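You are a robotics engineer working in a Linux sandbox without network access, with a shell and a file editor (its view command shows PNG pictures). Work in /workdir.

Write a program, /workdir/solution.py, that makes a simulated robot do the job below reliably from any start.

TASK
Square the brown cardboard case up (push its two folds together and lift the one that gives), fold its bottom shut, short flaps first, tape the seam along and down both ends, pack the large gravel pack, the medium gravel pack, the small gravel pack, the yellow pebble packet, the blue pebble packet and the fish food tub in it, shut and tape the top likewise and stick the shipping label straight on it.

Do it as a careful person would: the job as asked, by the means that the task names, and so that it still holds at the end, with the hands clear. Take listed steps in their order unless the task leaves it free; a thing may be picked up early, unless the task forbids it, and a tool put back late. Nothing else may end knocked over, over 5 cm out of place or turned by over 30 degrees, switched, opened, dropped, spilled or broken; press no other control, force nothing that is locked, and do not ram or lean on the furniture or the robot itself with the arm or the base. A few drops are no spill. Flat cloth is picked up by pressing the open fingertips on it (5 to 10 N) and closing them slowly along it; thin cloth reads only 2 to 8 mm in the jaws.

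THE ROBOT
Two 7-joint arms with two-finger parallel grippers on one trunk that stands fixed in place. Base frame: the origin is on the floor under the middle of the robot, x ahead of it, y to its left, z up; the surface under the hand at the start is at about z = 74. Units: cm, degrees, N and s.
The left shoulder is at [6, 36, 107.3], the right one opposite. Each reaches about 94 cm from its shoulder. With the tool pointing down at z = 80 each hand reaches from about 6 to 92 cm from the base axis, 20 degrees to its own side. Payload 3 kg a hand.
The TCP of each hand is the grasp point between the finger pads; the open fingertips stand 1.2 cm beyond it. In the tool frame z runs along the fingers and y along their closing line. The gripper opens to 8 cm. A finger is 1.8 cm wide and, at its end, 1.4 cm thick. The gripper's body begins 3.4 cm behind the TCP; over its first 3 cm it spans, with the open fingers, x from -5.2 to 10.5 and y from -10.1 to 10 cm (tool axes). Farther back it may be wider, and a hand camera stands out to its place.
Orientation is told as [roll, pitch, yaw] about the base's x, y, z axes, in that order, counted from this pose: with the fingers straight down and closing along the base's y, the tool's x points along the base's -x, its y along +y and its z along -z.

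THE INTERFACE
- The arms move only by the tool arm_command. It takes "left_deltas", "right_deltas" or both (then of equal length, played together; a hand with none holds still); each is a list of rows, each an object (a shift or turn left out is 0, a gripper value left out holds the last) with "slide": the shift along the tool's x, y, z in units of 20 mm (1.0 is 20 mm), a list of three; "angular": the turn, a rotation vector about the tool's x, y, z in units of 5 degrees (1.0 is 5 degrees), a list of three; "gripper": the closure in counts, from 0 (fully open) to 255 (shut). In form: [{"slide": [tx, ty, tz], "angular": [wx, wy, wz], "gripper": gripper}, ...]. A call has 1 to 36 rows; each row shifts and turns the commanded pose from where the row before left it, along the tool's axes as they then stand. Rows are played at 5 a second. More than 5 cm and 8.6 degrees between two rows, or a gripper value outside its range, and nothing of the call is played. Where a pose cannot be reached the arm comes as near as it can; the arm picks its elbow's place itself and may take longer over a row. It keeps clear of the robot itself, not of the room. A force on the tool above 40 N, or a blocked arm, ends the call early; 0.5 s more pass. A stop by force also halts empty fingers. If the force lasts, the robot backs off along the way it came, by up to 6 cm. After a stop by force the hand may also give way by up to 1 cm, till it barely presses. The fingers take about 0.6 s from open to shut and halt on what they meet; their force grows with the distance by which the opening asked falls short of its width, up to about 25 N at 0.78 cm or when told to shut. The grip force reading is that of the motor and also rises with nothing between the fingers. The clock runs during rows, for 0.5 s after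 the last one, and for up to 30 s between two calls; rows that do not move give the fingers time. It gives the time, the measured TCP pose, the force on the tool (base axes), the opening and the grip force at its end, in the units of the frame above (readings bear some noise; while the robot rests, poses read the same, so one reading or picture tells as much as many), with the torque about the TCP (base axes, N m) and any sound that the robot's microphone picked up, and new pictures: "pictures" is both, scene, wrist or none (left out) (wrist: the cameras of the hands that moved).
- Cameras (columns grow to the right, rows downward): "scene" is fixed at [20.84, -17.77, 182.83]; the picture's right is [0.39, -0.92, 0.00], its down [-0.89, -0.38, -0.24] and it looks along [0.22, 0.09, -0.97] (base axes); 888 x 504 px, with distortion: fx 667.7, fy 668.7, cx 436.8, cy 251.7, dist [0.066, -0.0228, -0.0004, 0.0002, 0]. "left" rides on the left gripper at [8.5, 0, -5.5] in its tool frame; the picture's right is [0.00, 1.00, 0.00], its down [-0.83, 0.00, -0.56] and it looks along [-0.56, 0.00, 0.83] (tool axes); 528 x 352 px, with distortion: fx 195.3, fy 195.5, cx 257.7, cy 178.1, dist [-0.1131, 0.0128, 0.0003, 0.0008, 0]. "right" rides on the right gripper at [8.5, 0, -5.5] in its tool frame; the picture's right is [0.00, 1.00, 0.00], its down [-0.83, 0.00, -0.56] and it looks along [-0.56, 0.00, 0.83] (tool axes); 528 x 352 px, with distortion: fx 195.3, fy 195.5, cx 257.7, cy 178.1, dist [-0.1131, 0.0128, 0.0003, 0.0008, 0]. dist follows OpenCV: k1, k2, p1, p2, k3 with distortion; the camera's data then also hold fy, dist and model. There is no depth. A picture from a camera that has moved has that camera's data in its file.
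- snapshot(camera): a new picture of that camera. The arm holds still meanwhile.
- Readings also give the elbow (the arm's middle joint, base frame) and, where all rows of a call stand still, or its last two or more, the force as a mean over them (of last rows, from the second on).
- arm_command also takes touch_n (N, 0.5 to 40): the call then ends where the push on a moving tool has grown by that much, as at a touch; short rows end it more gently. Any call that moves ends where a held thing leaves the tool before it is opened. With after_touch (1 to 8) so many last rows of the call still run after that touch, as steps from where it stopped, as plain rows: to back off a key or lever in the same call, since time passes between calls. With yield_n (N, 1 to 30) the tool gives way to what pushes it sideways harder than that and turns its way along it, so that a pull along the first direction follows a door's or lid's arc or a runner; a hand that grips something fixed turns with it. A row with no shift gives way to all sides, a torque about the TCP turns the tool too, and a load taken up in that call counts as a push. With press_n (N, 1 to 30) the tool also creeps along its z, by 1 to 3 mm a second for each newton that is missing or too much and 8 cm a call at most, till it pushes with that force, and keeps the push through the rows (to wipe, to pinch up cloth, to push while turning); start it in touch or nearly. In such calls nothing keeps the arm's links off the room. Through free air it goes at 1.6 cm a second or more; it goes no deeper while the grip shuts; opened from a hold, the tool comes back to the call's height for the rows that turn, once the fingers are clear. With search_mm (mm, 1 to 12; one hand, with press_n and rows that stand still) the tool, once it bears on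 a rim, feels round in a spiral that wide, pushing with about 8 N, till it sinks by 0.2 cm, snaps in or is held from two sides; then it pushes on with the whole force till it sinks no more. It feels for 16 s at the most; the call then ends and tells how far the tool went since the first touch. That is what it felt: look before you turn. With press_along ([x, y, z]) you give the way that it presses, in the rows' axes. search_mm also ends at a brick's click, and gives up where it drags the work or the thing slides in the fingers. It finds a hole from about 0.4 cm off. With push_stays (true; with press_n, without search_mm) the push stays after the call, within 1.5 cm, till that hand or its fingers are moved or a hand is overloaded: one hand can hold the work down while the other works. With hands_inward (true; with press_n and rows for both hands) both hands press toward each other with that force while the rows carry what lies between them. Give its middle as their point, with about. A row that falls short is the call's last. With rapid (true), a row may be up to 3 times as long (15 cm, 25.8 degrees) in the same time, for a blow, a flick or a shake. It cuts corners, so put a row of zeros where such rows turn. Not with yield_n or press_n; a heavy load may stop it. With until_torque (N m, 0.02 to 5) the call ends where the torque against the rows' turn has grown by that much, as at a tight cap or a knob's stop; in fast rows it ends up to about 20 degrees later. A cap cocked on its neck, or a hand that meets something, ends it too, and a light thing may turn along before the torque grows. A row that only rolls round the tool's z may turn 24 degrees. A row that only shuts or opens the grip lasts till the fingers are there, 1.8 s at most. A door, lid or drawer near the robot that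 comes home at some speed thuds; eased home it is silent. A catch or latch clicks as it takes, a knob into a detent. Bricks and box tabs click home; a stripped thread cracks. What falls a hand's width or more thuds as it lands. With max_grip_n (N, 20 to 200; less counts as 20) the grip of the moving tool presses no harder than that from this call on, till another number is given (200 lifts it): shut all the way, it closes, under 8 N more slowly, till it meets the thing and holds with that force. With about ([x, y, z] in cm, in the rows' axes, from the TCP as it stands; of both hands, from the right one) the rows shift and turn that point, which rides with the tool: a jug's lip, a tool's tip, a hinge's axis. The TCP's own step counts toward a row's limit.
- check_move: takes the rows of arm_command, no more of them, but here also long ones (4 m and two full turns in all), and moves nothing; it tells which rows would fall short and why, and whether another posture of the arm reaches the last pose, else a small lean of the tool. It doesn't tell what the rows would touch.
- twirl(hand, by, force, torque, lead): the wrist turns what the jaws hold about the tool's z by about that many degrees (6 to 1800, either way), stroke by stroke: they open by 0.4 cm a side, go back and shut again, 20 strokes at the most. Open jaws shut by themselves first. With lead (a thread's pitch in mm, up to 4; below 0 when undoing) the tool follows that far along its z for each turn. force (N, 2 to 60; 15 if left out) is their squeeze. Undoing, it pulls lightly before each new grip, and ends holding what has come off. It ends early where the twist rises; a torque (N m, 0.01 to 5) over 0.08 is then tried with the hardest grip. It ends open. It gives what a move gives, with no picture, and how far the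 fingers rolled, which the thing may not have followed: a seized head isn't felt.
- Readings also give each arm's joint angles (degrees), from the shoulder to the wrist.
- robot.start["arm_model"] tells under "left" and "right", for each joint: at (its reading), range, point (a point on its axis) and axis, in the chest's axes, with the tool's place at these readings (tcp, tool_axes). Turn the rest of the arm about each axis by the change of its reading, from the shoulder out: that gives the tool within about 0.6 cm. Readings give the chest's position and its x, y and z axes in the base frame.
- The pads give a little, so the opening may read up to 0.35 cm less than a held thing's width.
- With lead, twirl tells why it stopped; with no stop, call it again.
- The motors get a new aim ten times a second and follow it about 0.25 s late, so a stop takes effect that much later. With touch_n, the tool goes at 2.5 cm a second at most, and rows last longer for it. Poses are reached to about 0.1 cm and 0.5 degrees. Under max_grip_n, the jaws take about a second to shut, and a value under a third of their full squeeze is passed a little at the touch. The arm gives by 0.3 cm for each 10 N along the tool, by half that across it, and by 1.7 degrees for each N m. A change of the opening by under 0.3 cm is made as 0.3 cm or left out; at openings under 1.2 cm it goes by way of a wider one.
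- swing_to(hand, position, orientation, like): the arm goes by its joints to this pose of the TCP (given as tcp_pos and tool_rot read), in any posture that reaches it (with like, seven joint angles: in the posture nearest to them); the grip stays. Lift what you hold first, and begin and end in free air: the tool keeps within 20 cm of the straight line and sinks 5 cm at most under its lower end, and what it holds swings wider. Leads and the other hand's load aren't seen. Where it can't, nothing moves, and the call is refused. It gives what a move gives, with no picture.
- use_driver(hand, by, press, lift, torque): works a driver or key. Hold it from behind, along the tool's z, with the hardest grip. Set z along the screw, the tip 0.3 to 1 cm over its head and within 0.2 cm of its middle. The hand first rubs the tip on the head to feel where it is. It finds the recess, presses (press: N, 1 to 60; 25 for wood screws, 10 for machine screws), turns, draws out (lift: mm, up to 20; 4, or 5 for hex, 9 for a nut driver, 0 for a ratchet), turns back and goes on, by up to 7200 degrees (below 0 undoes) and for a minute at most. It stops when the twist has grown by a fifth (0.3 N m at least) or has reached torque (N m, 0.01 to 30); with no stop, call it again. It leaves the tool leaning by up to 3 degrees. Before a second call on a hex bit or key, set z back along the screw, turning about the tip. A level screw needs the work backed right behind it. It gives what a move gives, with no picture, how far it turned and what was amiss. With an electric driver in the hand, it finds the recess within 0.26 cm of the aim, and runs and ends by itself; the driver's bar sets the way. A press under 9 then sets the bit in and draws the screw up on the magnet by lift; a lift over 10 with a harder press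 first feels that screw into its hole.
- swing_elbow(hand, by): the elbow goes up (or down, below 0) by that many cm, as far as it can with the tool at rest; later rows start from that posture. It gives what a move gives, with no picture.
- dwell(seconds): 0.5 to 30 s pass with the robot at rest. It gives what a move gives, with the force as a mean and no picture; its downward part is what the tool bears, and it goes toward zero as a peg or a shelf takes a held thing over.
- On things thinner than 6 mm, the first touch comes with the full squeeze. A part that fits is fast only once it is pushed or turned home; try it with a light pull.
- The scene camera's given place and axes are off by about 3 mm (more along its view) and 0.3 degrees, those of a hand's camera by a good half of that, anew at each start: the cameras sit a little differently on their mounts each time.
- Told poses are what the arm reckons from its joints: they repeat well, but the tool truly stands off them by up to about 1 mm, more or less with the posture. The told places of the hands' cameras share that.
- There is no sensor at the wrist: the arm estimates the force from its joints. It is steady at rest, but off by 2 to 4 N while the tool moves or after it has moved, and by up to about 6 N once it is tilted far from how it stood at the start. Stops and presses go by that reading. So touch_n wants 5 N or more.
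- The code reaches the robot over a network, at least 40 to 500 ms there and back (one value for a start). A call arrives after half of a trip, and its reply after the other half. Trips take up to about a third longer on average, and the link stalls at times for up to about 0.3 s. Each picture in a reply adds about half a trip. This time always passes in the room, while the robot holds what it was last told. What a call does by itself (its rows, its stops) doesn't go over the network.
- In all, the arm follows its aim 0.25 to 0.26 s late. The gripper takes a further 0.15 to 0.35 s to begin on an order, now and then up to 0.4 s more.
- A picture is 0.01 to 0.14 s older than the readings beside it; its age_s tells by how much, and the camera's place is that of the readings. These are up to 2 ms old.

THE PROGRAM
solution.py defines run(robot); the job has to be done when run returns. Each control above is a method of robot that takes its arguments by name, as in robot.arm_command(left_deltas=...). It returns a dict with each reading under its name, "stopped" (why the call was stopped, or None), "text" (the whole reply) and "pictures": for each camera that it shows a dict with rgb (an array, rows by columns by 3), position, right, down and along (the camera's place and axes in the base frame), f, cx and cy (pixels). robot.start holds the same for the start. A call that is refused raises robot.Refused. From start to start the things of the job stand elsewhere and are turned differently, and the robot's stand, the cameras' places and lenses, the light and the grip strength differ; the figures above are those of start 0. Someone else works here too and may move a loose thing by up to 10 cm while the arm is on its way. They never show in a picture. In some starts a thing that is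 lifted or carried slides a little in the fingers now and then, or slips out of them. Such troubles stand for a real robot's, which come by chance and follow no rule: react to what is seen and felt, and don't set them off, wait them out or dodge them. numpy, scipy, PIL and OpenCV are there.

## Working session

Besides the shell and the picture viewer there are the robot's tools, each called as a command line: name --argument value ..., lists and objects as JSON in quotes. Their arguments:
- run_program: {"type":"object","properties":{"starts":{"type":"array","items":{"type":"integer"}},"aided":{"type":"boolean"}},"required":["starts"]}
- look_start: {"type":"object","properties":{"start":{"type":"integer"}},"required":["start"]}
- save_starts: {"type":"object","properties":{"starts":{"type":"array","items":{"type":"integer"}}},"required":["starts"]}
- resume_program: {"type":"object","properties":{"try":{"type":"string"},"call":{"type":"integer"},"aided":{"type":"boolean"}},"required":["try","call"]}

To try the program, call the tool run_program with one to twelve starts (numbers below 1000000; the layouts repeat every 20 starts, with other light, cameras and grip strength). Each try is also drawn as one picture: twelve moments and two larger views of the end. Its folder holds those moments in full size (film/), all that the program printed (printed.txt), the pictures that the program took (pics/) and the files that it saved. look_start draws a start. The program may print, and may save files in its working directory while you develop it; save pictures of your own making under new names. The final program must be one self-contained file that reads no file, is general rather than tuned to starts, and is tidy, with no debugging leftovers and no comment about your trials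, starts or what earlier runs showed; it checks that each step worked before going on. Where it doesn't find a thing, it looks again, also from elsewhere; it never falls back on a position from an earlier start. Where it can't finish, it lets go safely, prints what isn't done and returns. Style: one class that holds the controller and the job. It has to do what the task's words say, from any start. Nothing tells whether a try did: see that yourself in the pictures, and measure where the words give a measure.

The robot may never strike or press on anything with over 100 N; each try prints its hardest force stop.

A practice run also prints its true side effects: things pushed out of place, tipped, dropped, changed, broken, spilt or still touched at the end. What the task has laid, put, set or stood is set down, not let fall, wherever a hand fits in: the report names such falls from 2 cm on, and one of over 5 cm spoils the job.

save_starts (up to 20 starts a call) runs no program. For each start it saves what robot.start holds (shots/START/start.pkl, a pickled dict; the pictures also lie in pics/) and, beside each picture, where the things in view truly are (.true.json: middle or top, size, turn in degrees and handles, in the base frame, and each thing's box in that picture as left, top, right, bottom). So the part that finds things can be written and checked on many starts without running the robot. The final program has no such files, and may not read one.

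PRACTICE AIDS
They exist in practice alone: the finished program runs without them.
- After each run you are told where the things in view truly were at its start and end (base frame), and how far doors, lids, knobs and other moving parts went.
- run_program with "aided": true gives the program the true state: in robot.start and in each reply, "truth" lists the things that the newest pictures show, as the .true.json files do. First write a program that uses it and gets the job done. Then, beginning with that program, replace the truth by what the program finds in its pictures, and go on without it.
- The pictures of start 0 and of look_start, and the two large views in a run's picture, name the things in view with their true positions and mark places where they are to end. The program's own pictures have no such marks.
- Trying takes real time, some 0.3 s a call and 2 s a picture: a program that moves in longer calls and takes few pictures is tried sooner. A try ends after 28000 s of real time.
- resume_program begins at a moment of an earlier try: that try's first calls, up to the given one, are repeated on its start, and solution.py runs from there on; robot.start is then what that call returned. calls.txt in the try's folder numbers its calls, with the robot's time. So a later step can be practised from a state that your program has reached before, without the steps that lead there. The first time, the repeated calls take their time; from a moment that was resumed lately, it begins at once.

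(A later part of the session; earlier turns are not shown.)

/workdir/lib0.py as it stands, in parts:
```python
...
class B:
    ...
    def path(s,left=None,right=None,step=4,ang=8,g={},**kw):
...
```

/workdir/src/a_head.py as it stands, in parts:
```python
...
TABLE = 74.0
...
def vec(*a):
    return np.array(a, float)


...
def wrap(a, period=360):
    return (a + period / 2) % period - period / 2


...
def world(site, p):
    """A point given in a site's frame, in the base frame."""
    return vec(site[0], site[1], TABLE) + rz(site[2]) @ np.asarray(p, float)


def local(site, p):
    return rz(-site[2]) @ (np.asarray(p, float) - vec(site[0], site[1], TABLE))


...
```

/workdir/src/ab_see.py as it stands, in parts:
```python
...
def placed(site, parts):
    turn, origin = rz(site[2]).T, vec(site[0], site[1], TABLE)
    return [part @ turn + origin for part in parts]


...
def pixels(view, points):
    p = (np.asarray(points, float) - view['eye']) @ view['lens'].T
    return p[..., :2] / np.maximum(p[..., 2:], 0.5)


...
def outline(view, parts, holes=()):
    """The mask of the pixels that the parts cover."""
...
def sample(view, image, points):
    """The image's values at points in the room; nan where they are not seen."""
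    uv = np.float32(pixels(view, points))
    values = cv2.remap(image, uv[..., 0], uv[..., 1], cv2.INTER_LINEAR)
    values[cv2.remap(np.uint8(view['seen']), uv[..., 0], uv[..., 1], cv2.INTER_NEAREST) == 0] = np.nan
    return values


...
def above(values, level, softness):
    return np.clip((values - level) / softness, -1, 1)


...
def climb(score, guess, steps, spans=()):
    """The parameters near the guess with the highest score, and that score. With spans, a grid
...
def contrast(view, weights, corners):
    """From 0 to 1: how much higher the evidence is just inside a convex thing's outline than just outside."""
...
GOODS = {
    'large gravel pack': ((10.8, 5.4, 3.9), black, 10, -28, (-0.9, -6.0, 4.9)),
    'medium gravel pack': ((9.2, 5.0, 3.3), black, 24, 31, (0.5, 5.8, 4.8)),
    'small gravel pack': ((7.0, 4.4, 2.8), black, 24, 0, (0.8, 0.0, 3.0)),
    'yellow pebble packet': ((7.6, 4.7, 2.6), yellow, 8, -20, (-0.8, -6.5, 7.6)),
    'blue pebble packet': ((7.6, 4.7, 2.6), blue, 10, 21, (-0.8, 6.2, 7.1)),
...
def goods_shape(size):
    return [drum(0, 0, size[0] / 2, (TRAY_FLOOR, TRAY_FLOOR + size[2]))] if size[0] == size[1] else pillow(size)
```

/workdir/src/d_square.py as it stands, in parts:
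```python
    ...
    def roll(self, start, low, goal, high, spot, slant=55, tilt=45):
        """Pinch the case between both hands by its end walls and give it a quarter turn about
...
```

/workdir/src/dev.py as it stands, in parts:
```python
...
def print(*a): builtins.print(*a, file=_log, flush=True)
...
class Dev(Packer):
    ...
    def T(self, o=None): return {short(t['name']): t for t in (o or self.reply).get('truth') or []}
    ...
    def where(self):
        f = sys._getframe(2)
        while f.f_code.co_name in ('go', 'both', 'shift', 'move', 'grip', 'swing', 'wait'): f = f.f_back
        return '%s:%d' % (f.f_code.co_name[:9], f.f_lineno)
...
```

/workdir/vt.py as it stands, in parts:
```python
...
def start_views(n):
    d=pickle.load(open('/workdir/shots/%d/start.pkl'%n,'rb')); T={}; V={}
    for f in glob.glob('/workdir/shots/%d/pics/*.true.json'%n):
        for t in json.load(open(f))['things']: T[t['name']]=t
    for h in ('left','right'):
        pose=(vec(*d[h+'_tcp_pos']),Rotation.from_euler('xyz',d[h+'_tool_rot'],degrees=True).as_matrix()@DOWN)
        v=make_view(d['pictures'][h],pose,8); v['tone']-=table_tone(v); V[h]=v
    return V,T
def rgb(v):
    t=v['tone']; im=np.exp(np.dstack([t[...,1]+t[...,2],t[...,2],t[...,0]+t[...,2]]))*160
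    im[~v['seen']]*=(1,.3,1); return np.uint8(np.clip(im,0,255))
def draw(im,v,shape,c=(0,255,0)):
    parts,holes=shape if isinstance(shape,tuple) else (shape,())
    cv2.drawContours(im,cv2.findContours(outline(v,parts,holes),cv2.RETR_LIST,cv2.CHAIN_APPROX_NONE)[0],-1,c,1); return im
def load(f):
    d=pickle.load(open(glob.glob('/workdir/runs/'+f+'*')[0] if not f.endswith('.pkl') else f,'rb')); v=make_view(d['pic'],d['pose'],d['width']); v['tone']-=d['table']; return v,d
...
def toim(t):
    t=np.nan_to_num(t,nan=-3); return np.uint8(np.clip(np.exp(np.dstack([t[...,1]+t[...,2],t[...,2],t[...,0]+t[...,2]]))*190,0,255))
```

```bash
cd /workdir; cat tmp/t6.py tmp/t14.py vt.py sm.sh lg.sh pv.py; ls runs | tail -20; ls runs/098_start1 | head -80
```

```text
import sys; sys.path.insert(0,'/workdir')
from vt import *

exec(open('/workdir/src/b_ctrl.py').read()+open('/workdir/src/c_look.py').read())
from multiprocessing import Pool
cv2.setNumThreads(1)
def short(n):
    for a in (' gravel pack',' pebble packet','fish food '): n=n.replace(a,'')
    return n
def one(ff):
    b=Packer.__new__(Packer); b.goods={}
    if isinstance(ff,int):
        V,T=start_views(ff); v=V['left']; T={short(k):t for k,t in T.items()}; b.edge=T['shipping label']['centre'][0]-37.7; b.gun=(60,-70,0); b.label=(70,-50,0); case=[]; lo=-5
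    else:
        v,d=load(ff); T=d['truth']; b.edge=d['edge'] or (T['label']['centre'][0]-37.7 if 'label' in T else 24); b.gun=d['gun'] if d['gun'] is not None else (60,-70,0); b.label=d['label'] if d['label'] is not None else (70,-50,0)
        case=placed(d['site'],case_shape(**d['case'])) if d['site'] is not None else []; lo=-80 if case else -5
    t0=time.time(); g=b.spot_goods(v,list(GOODS),case,lo); im=rgb(v); s=''
    for n in GOODS:
        t=T.get(short(n))
        if n not in g: s+=' | %s -'%short(n)[0]; continue
        site=g[n]; q=0
        draw(im,v,placed(site,goods_shape(GOODS[n][0])))
        e=site-(*t['centre'][:2],t['yaw']) if t else vec(99,99,0); e[2]=wrap(e[2],180)*(n[0]!='f')
        s+=' | %s q%.2f '%(short(n)[0],q)+('%.1f %.0f'%(np.hypot(*e[:2]),abs(e[2])) if np.hypot(*e[:2])<3 else 'XX')
    return str(ff)[14:32] or ff,s,time.time()-t0,im
if __name__=='__main__':
    L=[]
    for f in sys.argv[1:]: L+=list(range(20)) if f=='shots' else sorted(glob.glob('/workdir/runs/'+f))
    R=Pool(4).map(one,L)
    for r in R: print(r[0],r[1],'%.1fs'%r[2])
    cv2.imwrite('tmp/a.png',np.vstack([r[3] for r in R[:3]]))
import sys; sys.path.insert(0,'/workdir')
from vt import *
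ims=[]
for f in sys.argv[1:]:
    v,d=load(f); w=np.float32(np.where(v['seen'],black(v['tone']),np.nan)); T=d['truth']
    for n in list(GOODS)[:3]:
        t=T.get(n.split()[0])
        if t: s=vec(*t['centre'][:2],t['yaw']); print(n[:5], '%.2f'%contrast(v,w,placed(s,goods_shape(GOODS[n][0]))[0]), [(np.round(a,1),round(q,2)) for a,q in search(v,w,GOODS[n][0],(d['edge'],d['edge']+33),(-80,50))])
    ims.append(np.hstack([rgb(v),np.dstack([np.uint8(np.nan_to_num(w)*127+128)]*3)])[60:330])
cv2.imwrite('tmp/a.png',np.vstack(ims))
import sys,glob,pickle,json,time
exec(open('/workdir/src/a_head.py').read()+open('/workdir/src/ab_see.py').read())
np.set_printoptions(precision=2,suppress=True,linewidth=200)
def start_views(n):
    d=pickle.load(open('/workdir/shots/%d/start.pkl'%n,'rb')); T={}; V={}
    for f in glob.glob('/workdir/shots/%d/pics/*.true.json'%n):
        for t in json.load(open(f))['things']: T[t['name']]=t
    for h in ('left','right'):
        pose=(vec(*d[h+'_tcp_pos']),Rotation.from_euler('xyz',d[h+'_tool_rot'],degrees=True).as_matrix()@DOWN)
        v=make_view(d['pictures'][h],pose,8); v['tone']-=table_tone(v); V[h]=v
    return V,T
def rgb(v):
    t=v['tone']; im=np.exp(np.dstack([t[...,1]+t[...,2],t[...,2],t[...,0]+t[...,2]]))*160
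    im[~v['seen']]*=(1,.3,1); return np.uint8(np.clip(im,0,255))
def draw(im,v,shape,c=(0,255,0)):
    parts,holes=shape if isinstance(shape,tuple) else (shape,())
    cv2.drawContours(im,cv2.findContours(outline(v,parts,holes),cv2.RETR_LIST,cv2.CHAIN_APPROX_NONE)[0],-1,c,1); return im
def load(f):
    d=pickle.load(open(glob.glob('/workdir/runs/'+f+'*')[0] if not f.endswith('.pkl') else f,'rb')); v=make_view(d['pic'],d['pose'],d['width']); v['tone']-=d['table']; return v,d
def unfold(v,site,top,s):
    ys=np.arange(-20,20,0.1); xs=np.arange(-9,9,0.1); X,Y=np.meshgrid(xs,ys,indexing='ij')
    P=np.dstack([X,np.clip(Y,-12.3,12.3),top-np.maximum(abs(Y)-12.3,0)]); t=sample(v,v['tone'],placed(site,[P])[0]); t[:,s*ys<-12.3]=np.nan
    return t
def toim(t):
    t=np.nan_to_num(t,nan=-3); return np.uint8(np.clip(np.exp(np.dstack([t[...,1]+t[...,2],t[...,2],t[...,0]+t[...,2]]))*190,0,255))
#!/bin/bash
# short summary of the last n runs
for d in $(ls -d /workdir/runs/* | sort | tail -${1:-1}); do echo "== $(basename $d)"; python3 - $d <<'P'
import sys,re
L=open(sys.argv[1]+'/log.txt').read().split('\n'); out=[]; goods=[]; skip=False
for l in L:
    if skip and l.startswith('    q'): skip=False; continue
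    skip=False
    if l.startswith('rise') and 'fell short' in l: skip=True; continue
    m=re.match(r'c\d+ (\w+) err\S+ \S+ \S+ in\((.*)\) t(\d+)',l)
    if m: goods.append('%s(%s)t%s'%(m[1][0],m[2],m[3])); continue
    if l.startswith('Tape'): out.append('tape '+' '.join(re.findall(r'\d+\.\d',l))); continue
    if l.startswith('survey') or l.startswith('confirm') or l.startswith('Label') or not l.strip(): continue
    m=re.match(r'c\d+ (flat case|case|tape gun|label)\(.*err\((\S+) (\S+) (\S+)\) q(\S+)(.*)',l)
    if m:
        e=[abs(float(x)) if x!='nan' else 0 for x in m.groups()[1:4]]; st=dict((k,float(v)) for k,v in re.findall(r'(\w+)=(\S+)',m[6]))
        odd=[k for k,v in st.items() if not (87.5<v<95 or 48<v<57 and k[1]=='B' or -64<v<-52 or abs(v)<4)]
        if max(e[:2])<0.7 and e[2]<2.5 and not odd and float(m[5])>0.45 and '(0, 0, 2.9)' in l+('(0, 0, 2.9)' if m[1]!='tape gun' else ''): continue
    if l.startswith('  truth packed'): continue
    out.append(l[:200])
print('\n'.join(out)); print(' '.join(goods))
P
done
#!/bin/bash
# lg.sh nruns nlines width [grep]
for d in $(ls -d /workdir/runs/* | sort | tail -${1:-1}); do echo "== $(basename $d)"; grep -E "${4:-.}" $d/log.txt | tail -${2:-60} | sed -E "s/ tNone//; s/[bflr]B=(8[89]|9[0-4]) //g; s/[lrb]W=(8[7-9]|9[0-3]) //g; s/[bflr]T=-?[12] //g" | cut -c1-${3:-200}; tail -4 $d/printed.txt 2>/dev/null | cut -c1-200; done
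#!/usr/bin/env python3
# pv.py cols scale file.pkl|png ... -> tmp/a.png
import sys, pickle, cv2, numpy as np, glob, os
if os.path.exists('tmp/a.png'): os.remove('tmp/a.png')
cols, sc = int(sys.argv[1]), float(sys.argv[2]); ims = []
for pat in sys.argv[3:]:
    for f in sorted(glob.glob(pat)):
        if f.endswith('.pkl'):
            d = pickle.load(open(f, 'rb')); im = (d['pic'] if isinstance(d, dict) else d[0])['rgb'][:, :, ::-1].copy()
        else: im = cv2.imread(f)
        im = cv2.resize(im, None, fx=sc, fy=sc, interpolation=cv2.INTER_CUBIC if sc > 1 else cv2.INTER_AREA)
        cv2.putText(im, '/'.join(f.split('/')[-2:])[:40], (2, 12), 0, 0.4, (0, 255, 255), 1); ims.append(im)
h, w = max(i.shape[0] for i in ims), max(i.shape[1] for i in ims)
out = np.zeros((h * -(-len(ims) // cols), w * cols, 3), np.uint8)
for k, im in enumerate(ims): out[k // cols * h:k // cols * h + im.shape[0], k % cols * w:k % cols * w + im.shape[1]] = im
cv2.imwrite('tmp/a.png', out)
086_start13
086_start15
086_start8
086_start9
087_start15
088_start15
089_start15
090_start9
091_start9
092_start9
093_start15
093_start9
094_start9
095_start9
096_start9
097_start9
098_start1
098_start13
098_start5
098_start8
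abort.png
abort_left.pkl
abort_right.pkl
abort_scene.pkl
calls.txt
film
film.png
log.txt
pics
printed.txt
s0008.pkl
s0052.pkl
s0071.pkl
s0099.pkl
s0107.pkl
s0173.pkl
s0192.pkl
s0211.pkl
s0238.pkl
s0244.pkl
solution.py
v01_survey_left.pkl
v02_survey_right.pkl
v03_find_flat_left.pkl
v04_find_flat_right.pkl
v05_square_up_left.pkl
v06_square_up_right.pkl
v07_find_case_left.pkl
v08_find_case_right.pkl
v09_find_case_left.pkl
v10_find_case_right.pkl
v11_find_case_left.pkl
v12_find_case_right.pkl
v13_find_gun_right.pkl
v14_take_gun_right.pkl
v15_check_gun_right.pkl
v16_check_gun_right.pkl
v17_return_gun_right.pkl
v18_find_case_left.pkl
v19_find_case_right.pkl
v20_find_case_left.pkl
v21_find_case_right.pkl
v22_find_case_left.pkl
v23_find_case_right.pkl
v24_find_case_left.pkl
v25_find_case_right.pkl
v26_find_goods_left.pkl
v27_find_goods_left.pkl
v28_find_goods_left.pkl
v29_find_goods_left.pkl
v30_find_goods_left.pkl
v31_find_goods_left.pkl
v32_find_goods_left.pkl
v33_find_goods_left.pkl
v34_find_goods_left.pkl
v35_find_goods_left.pkl
v36_find_goods_left.pkl
v37_find_goods_left.pkl
v38_find_goods_left.pkl
v39_find_goods_left.pkl
v40_find_goods_left.pkl
v41_find_goods_left.pkl
v42_find_goods_left.pkl
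v43_find_goods_left.pkl
v44_find_goods_left.pkl
v45_find_goods_left.pkl
v46_find_goods_left.pkl
v47_find_goods_left.pkl
v48_find_goods_left.pkl
v49_find_goods_left.pkl
v50_find_goods_left.pkl
v51_find_goods_left.pkl
v52_find_goods_left.pkl
v53_find_goods_left.pkl
v54_find_goods_left.pkl
v55_find_goods_left.pkl
```

```bash
cd /workdir; ./pv.py 2 1.4 runs/098_start1/v26* runs/098_start1/v27* runs/098_start1/v01* runs/098_start8/v2[6]*; python3 tmp/t6.py '098_start1/v2[6-9]*find_g*' '098_start1/v01*' | cut -c1-200; ./pv.py 2 1.4 runs/098_start1/v26* runs/098_start1/v27* runs/098_start1/v01* runs/098_start8/v2[6]*
```

```text
098_start1/v26_fin  | l - | m - | s - | y q0.00 XX | b - | t - 1.3s
098_start1/v27_fin  | l q0.00 0.3 1 | m q0.00 0.2 1 | s q0.00 0.2 1 | y q0.00 0.4 1 | b q0.00 0.3 1 | t q0.00 0.2 0 1.3s
098_start1/v28_fin  | l - | m - | s - | y q0.00 XX | b q0.00 0.7 8 | t - 1.2s
098_start1/v29_fin  | l q0.00 0.2 0 | m q0.00 0.0 0 | s q0.00 0.1 1 | y q0.00 0.2 2 | b q0.00 0.2 1 | t q0.00 0.1 0 1.3s
098_start1/v01_sur  | l q0.00 0.4 2 | m q0.00 0.3 1 | s q0.00 0.4 1 | y q0.00 0.2 3 | b q0.00 0.3 1 | t q0.00 0.2 0 0.5s
```

View /workdir/tmp/a.png

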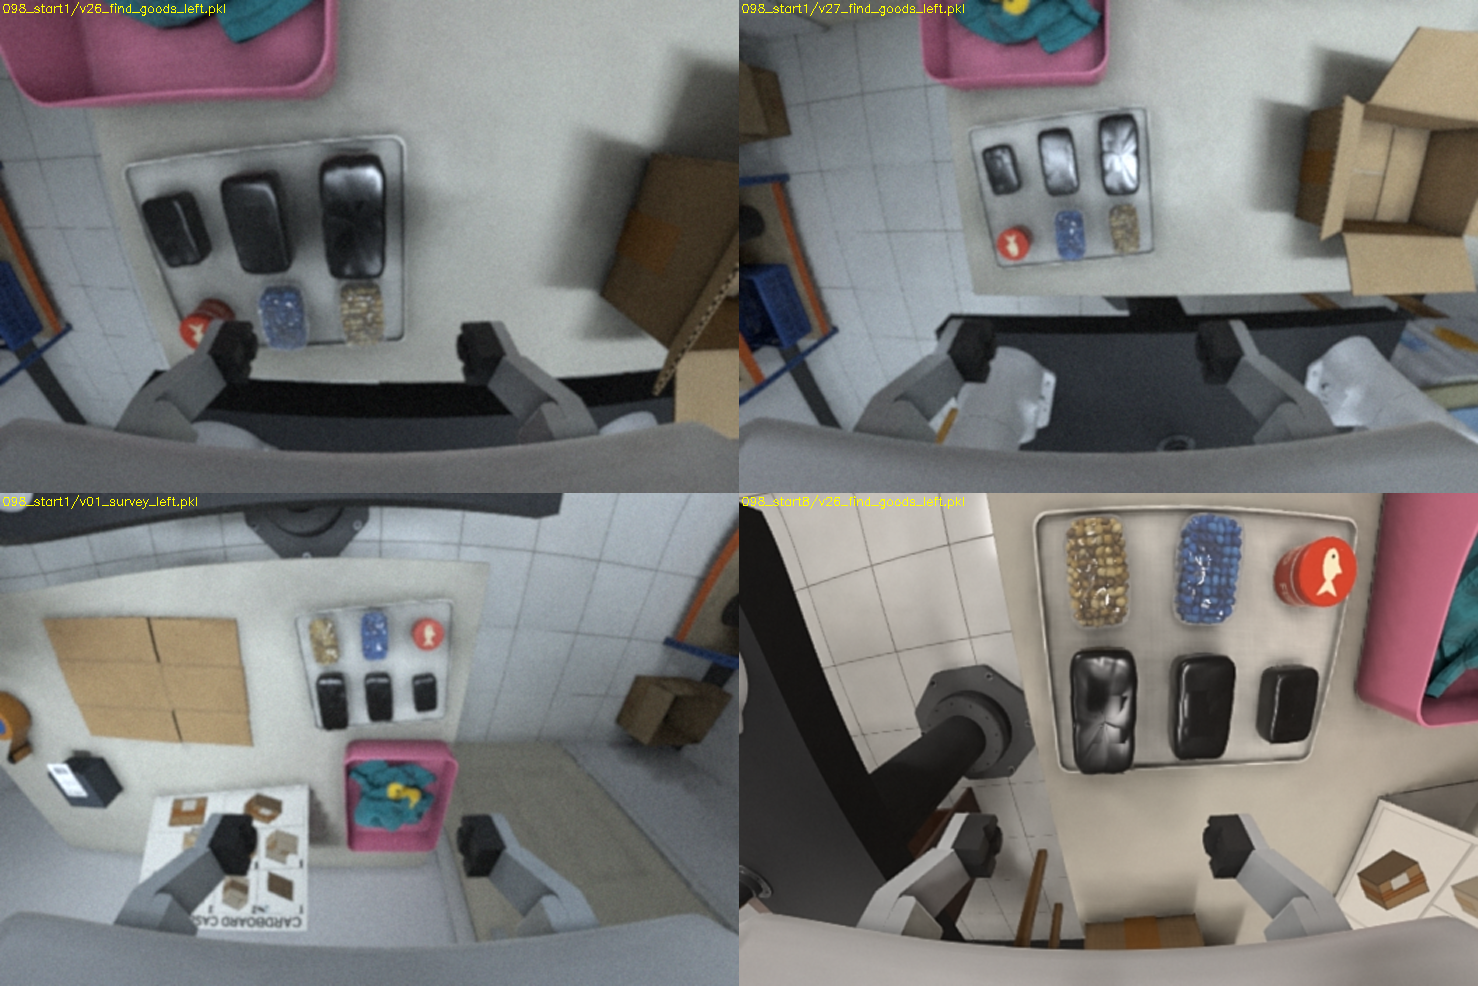

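```bash
cd /workdir; cat > tmp/t15.py <<'E'
import sys; sys.path.insert(0,'/workdir')
from vt import *
ims=[]
for f in sys.argv[1:]:
    v,d=load(f); T=d['truth']; im=rgb(v); print(f, d['pose'][0], d['pic']['position'], d['pic'].get('age_s'), d['table'], d['edge'])
    for n in GOODS:
        t=T.get(n.split()[0] if n[0]!='f' else 'tub')
        if t:
            w=np.float32(np.where(v['seen'],GOODS[n][1](v['tone']),np.nan))
            s=vec(*t['centre'][:2],t['yaw']); sh=placed(s,goods_shape(GOODS[n][0])); draw(im,v,sh); print('  ',n[:5], s, '%.2f'%contrast(v,w,sh[0]))
    ims.append(im)
cv2.imwrite('tmp/a.png',cv2.resize(np.hstack(ims),None,fx=1.1,fy=1.1))
E
python3 tmp/t15.py 098_start1/v26 098_start1/v28
```

```text
098_start1/v26 [46.73 14.73 91.68] [54.14 15.04 98.49] 0.041 [-0.03 -0.01  5.28] 24.25
   large [47.1 15.1  4. ] 0.29
   mediu [46.2 23.3  7. ] 0.33
   small [45.3 31.6 10. ] 0.35
   yello [36.4 14.   8. ] 0.24
   blue  [35.5 22.2  3. ] 0.20
   fish  [34.7 30.5  6. ] 0.20
098_start1/v28 [46.94 15.24 91.74] [54.3  15.86 98.53] 0.04 [-0.03 -0.01  5.28] 24.25
   large [47.1 15.1  4. ] 0.30
   mediu [46.2 23.3  7. ] 0.32
   small [45.3 31.6 10. ] 0.37
   yello [36.4 14.   8. ] 0.26
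   blue  [35.5 22.2  3. ] 0.23
   fish  [34.7 30.5  6. ] 0.24
```

View /workdir/tmp/a.png

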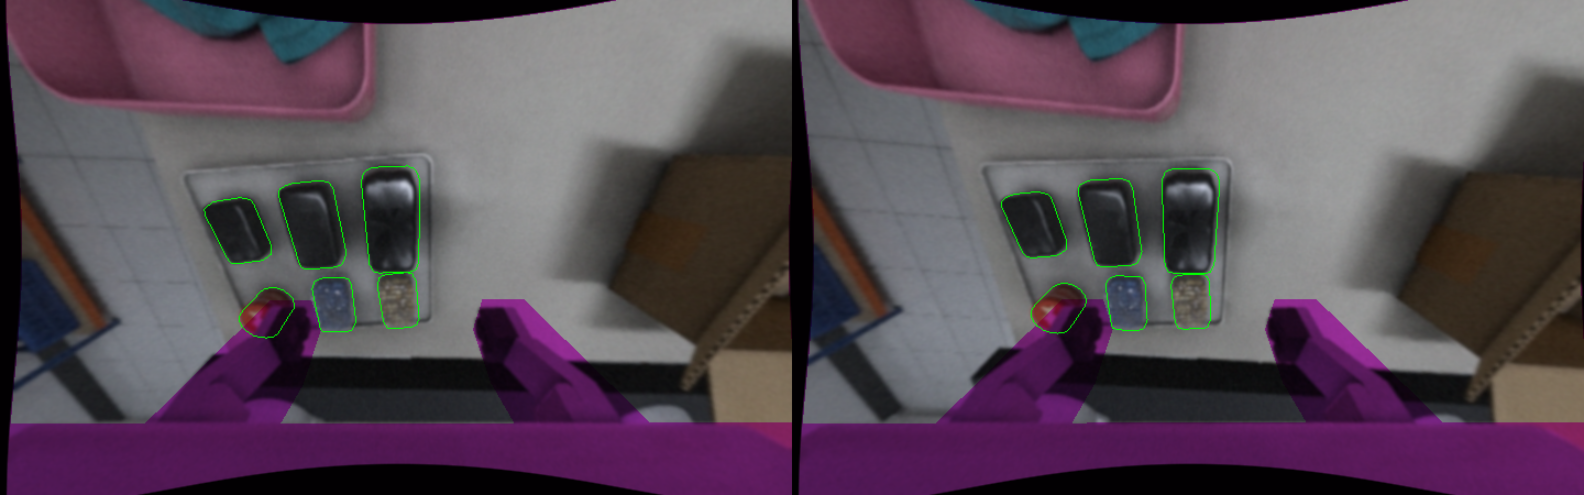

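```bash
cd /workdir; cat > tmp/t16.py <<'E'
import sys; sys.path.insert(0,'/workdir')
from vt import *
from multiprocessing import Pool
cv2.setNumThreads(1)
def black2(tone):
    light=np.exp(tone[...,2])
    around=np.clip(cv2.GaussianBlur(cv2.dilate(cv2.GaussianBlur(light,(0,0),2),np.ones((25,25))),(0,0),10),0.45,1)
    tint = np.abs(cv2.GaussianBlur(tone, (0, 0), 1.5)[..., :2]).max(axis=-1)
    return np.minimum(above(-light/around, -0.56, 0.3), above(-tint, -0.3, 0.08))
def contrast2(view, weights, corners):
    hull = cv2.convexHull(np.float32(pixels(view, corners)))[:, 0]
    hull = np.vstack([hull, hull[:1]])
    run = np.append(0, np.cumsum(np.linalg.norm(np.diff(hull, axis=0), axis=1)))
    rim = np.column_stack([np.interp(np.arange(60) * run[-1] / 60, run, c) for c in hull.T])
    out = (np.roll(rim, -1, 0) - np.roll(rim, 1, 0))[:, ::-1] * (1, -1)
    out /= np.linalg.norm(out, axis=1, keepdims=True) + 1e-9
    uv = np.float32(rim + vec(-5, -3, -1.5, 0.5, 2, 4)[:, None, None] * out * max(0.8, run[-1] / 180))
    values = cv2.remap(weights, uv[..., 0], uv[..., 1], cv2.INTER_LINEAR, borderValue=np.nan)
    return float(np.nansum(values[:3] - values[3:])) / values.size
def one(f):
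    v,d=load(f); T=d['truth']; out=[]
    for n in GOODS:
        t=T.get(n.split()[0] if n[0]!='f' else 'tub')
        if not t or t['centre'][1]<0 or t['centre'][2]>77: continue
        s=vec(*t['centre'][:2],t['yaw']); sh=goods_shape(GOODS[n][0])
        m=outline(v,placed(s,sh))>0
        if m.sum()<50 or v['seen'][m].mean()<0.97: continue
        row=[]
        for col in ([black,black2] if GOODS[n][1] is black else [GOODS[n][1]]*2):
            w=np.float32(np.where(v['seen'],col(v['tone']),np.nan))
            for c in (contrast,contrast2):
                p,q=climb(lambda p:c(v,w,placed(p,sh)[0]),s+(0.3,-0.3,3),(0.5,0.5,6),(1,1,1)); row+=[q,np.hypot(*(p-s)[:2]),abs(p[2]-s[2])*(n[0]!='f')]
        out.append((n[0],f,d['pose'][0][2],row))
    return out
L=[f for r in ('093*','098*','086*','08[0-5]*') for k in ('find_goods','survey_left') for f in sorted(glob.glob('/workdir/runs/%s/v*%s*'%(r,k)))]
L=[f for f in L if '098_start1/' not in f or int(f.split('/v')[-1][:2])<31]
R=sum(Pool(4).map(one,L),[]); print(len(L),len(R))
for n in 'lmsybf':
    A=np.array([r[3] for r in R if r[0]==n]).reshape(-1,4,3)
    print(n,len(A),*['| q %.2f %.2f e %.2f %.2f a %.0f %.0f'%(A[:,k,0].min(),np.median(A[:,k,0]),np.median(A[:,k,1]),A[:,k,1].max(),np.median(A[:,k,2]),A[:,k,2].max()) for k in range(4)])
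E
python3 tmp/t16.py
```

```text
59 252
l 23 | q 0.32 0.61 e 0.19 0.43 a 1 2 | q 0.30 0.59 e 0.16 0.44 a 0 2 | q 0.42 0.71 e 0.18 0.45 a 1 2 | q 0.37 0.71 e 0.15 0.44 a 0 2
m 29 | q 0.36 0.71 e 0.20 0.33 a 1 1 | q 0.36 0.68 e 0.20 0.35 a 0 2 | q 0.51 0.77 e 0.19 0.30 a 1 2 | q 0.45 0.75 e 0.20 0.34 a 0 1
s 40 | q 0.36 0.69 e 0.15 0.41 a 1 3 | q 0.35 0.65 e 0.17 0.41 a 1 4 | q 0.59 0.81 e 0.15 0.42 a 1 3 | q 0.57 0.75 e 0.15 0.41 a 1 3
y 49 | q 0.28 0.51 e 0.18 0.70 a 4 7 | q 0.34 0.62 e 0.17 0.53 a 1 7 | q 0.28 0.51 e 0.18 0.70 a 4 7 | q 0.34 0.62 e 0.17 0.53 a 1 7
b 55 | q 0.26 0.67 e 0.20 0.45 a 1 10 | q 0.37 0.77 e 0.17 0.56 a 1 6 | q 0.26 0.67 e 0.20 0.45 a 1 10 | q 0.37 0.77 e 0.17 0.56 a 1 6
f 56 | q 0.47 0.63 e 0.18 0.55 a 0 0 | q 0.54 0.68 e 0.18 0.68 a 0 0 | q 0.47 0.63 e 0.18 0.55 a 0 0 | q 0.54 0.68 e 0.18 0.68 a 0 0
```

```bash
cd /workdir; cat > tmp/t17.py <<'E'
import sys; sys.path.insert(0,'/workdir')
from vt import *
for n in range(20):
    V,T=start_views(n); edge=T['shipping label']['centre'][0]-37.7
    if n==0: print([(k,t.get('size')) for k,t in T.items() if 'case' not in k])
    s=''
    for k,t in T.items():
        if 'size' not in t or 'centre' not in t or t['size'][2]<4.5 or 'case' in k or t['centre'][2]<75 or t['centre'][2]-t['size'][2]/2>76: continue
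        site=(*t['centre'][:2],t['yaw'])
        for g in GOODS:
            u=T.get(g)
            if not u: continue
            yaw=wrap(u['yaw']-70,180)+70 if g[0]!='f' else 45; best=99
            for y in np.arange(-12,12,0.25):
                for x in (-2.5,0,2.5):
                    p=local(site,world((*u['centre'][:2],yaw),(x,y,0)))
                    if abs(p[0])<t['size'][0]/2 and abs(p[1])<t['size'][1]/2 and abs(y)<abs(best): best=y
            if best<99: s+=' %s:%s %.1f (yaw %.0f)'%(k[-8:],g[:3],best,yaw)
    print(n,s)
E
python3 tmp/t17.py; grep -n -i "trying\|came down" runs/098_start8/log.txt | head -5; tail -5 runs/098_start8/log.txt | cut -c1-200
```

```text
[('large gravel pack', [10.8, 5.4, 3.9]), ('medium gravel pack', [9.2, 5.0, 3.3]), ('small gravel pack', [7.0, 4.4, 2.8]), ('yellow pebble packet', [7.6, 4.7, 2.6]), ('blue pebble packet', [7.6, 4.7, 2.6]), ('fish food tub', [4.8, 4.8, 3.8]), ('shipping label', [6.4, 9.6, 0.0]), ('order tray', [22.0, 26.0, 1.2])]
0 
1 
2 
3 
4 
5 
6 
7 
8 
9 
10 
11  hing tub:sma -9.8 (yaw 94) hing tub:fis -11.2 (yaw 45)
12 
13 
14 
15 
16 
17 
18 
19 
14:Trying again, as the fingers came down on something.
15:Trying again, as the fingers came down on something.
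16:Trying again, as the fingers came down on something.
17:Trying again, as the fingers came down on something.
19:ABORT the fingers came down on something ['do_pack:1326', 'pack:1417', 'pack:1188', 'retry:540']
Trying again, as the fingers came down on something.
Trying again, as the fingers came down on something.
confirm  flat 0.6/0.66 tape 0.6/0.30 larg 0.0/0.60 medi 0.1/0.69 smal 0.0/0.67 smal 0.1/0.67 smal 0.0/0.75 smal 0.0/0.71 smal 0.0/0.73
ABORT the fingers came down on something ['do_pack:1326', 'pack:1417', 'pack:1188', 'retry:540']
  truth abort t=720 lB=90 lT=-57 lW=88
```

```bash
cd /workdir; cat > tmp/t18.py <<'E'
import sys; sys.path.insert(0,'/workdir')
from vt import *
ims=[]
for n in range(20):
    V,T=start_views(n); edge=T['shipping label']['centre'][0]-37.7; v=V['left']
    X,Y=np.meshgrid(np.arange(edge+42,edge-2,-0.2),np.arange(50,-8,-0.2),indexing='ij')
    im=toim(sample(v,v['tone'],np.dstack([X,Y,np.full_like(X,TABLE+7)]))).copy()
    for g in GOODS:
        u=T.get(g)
        if not u: continue
        yaw=wrap(u['yaw']-70,180)+70 if g[0]!='f' else 10
        a,b=[world((*u['centre'][:2],yaw),(0,y,0)) for y in (-10.2,10.2)]
        f=lambda p:(int((50-p[1])*5),int((edge+42-p[0])*5))
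        if g[0] in 'lsyf': cv2.line(im,f(a),f(b),(0,255,0),1); cv2.putText(im,g[0],f((a+b)/2),0,0.6,(0,255,255),2)
    cv2.putText(im,str(n),(4,16),0,0.6,(0,0,255),2); ims.append(im)
cv2.imwrite('tmp/a.png',np.vstack([np.hstack(ims[i:i+5]) for i in range(0,20,5)]))
E
python3 tmp/t18.py
```

```text
Traceback (most recent call last):
  File "/workdir/tmp/t18.py", line 16, in <module>
    cv2.imwrite('tmp/a.png',np.vstack([np.hstack(ims[i:i+5]) for i in range(0,20,5)]))
                                       ~~~~~~~~~^^^^^^^^^^^^
ValueError: all the input array dimensions except for the concatenation axis must match exactly, but along dimension 0, the array at index 0 has size 220 and the array at index 1 has size 221
```

View /workdir/tmp/a.png

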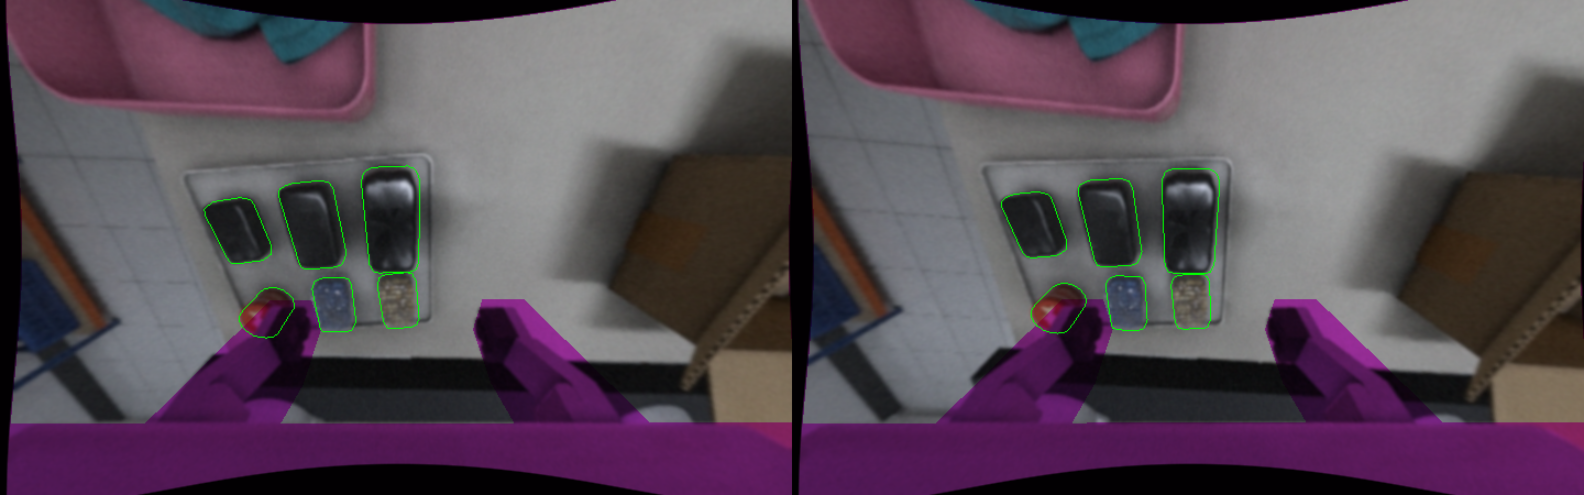

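```bash
cd /workdir; sed -i 's/np.arange(edge+42,edge-2,-0.2)/edge+np.arange(42,-2,-0.2)/' tmp/t18.py; rm tmp/a.png; python3 tmp/t18.py
```

```text
(no output)
```

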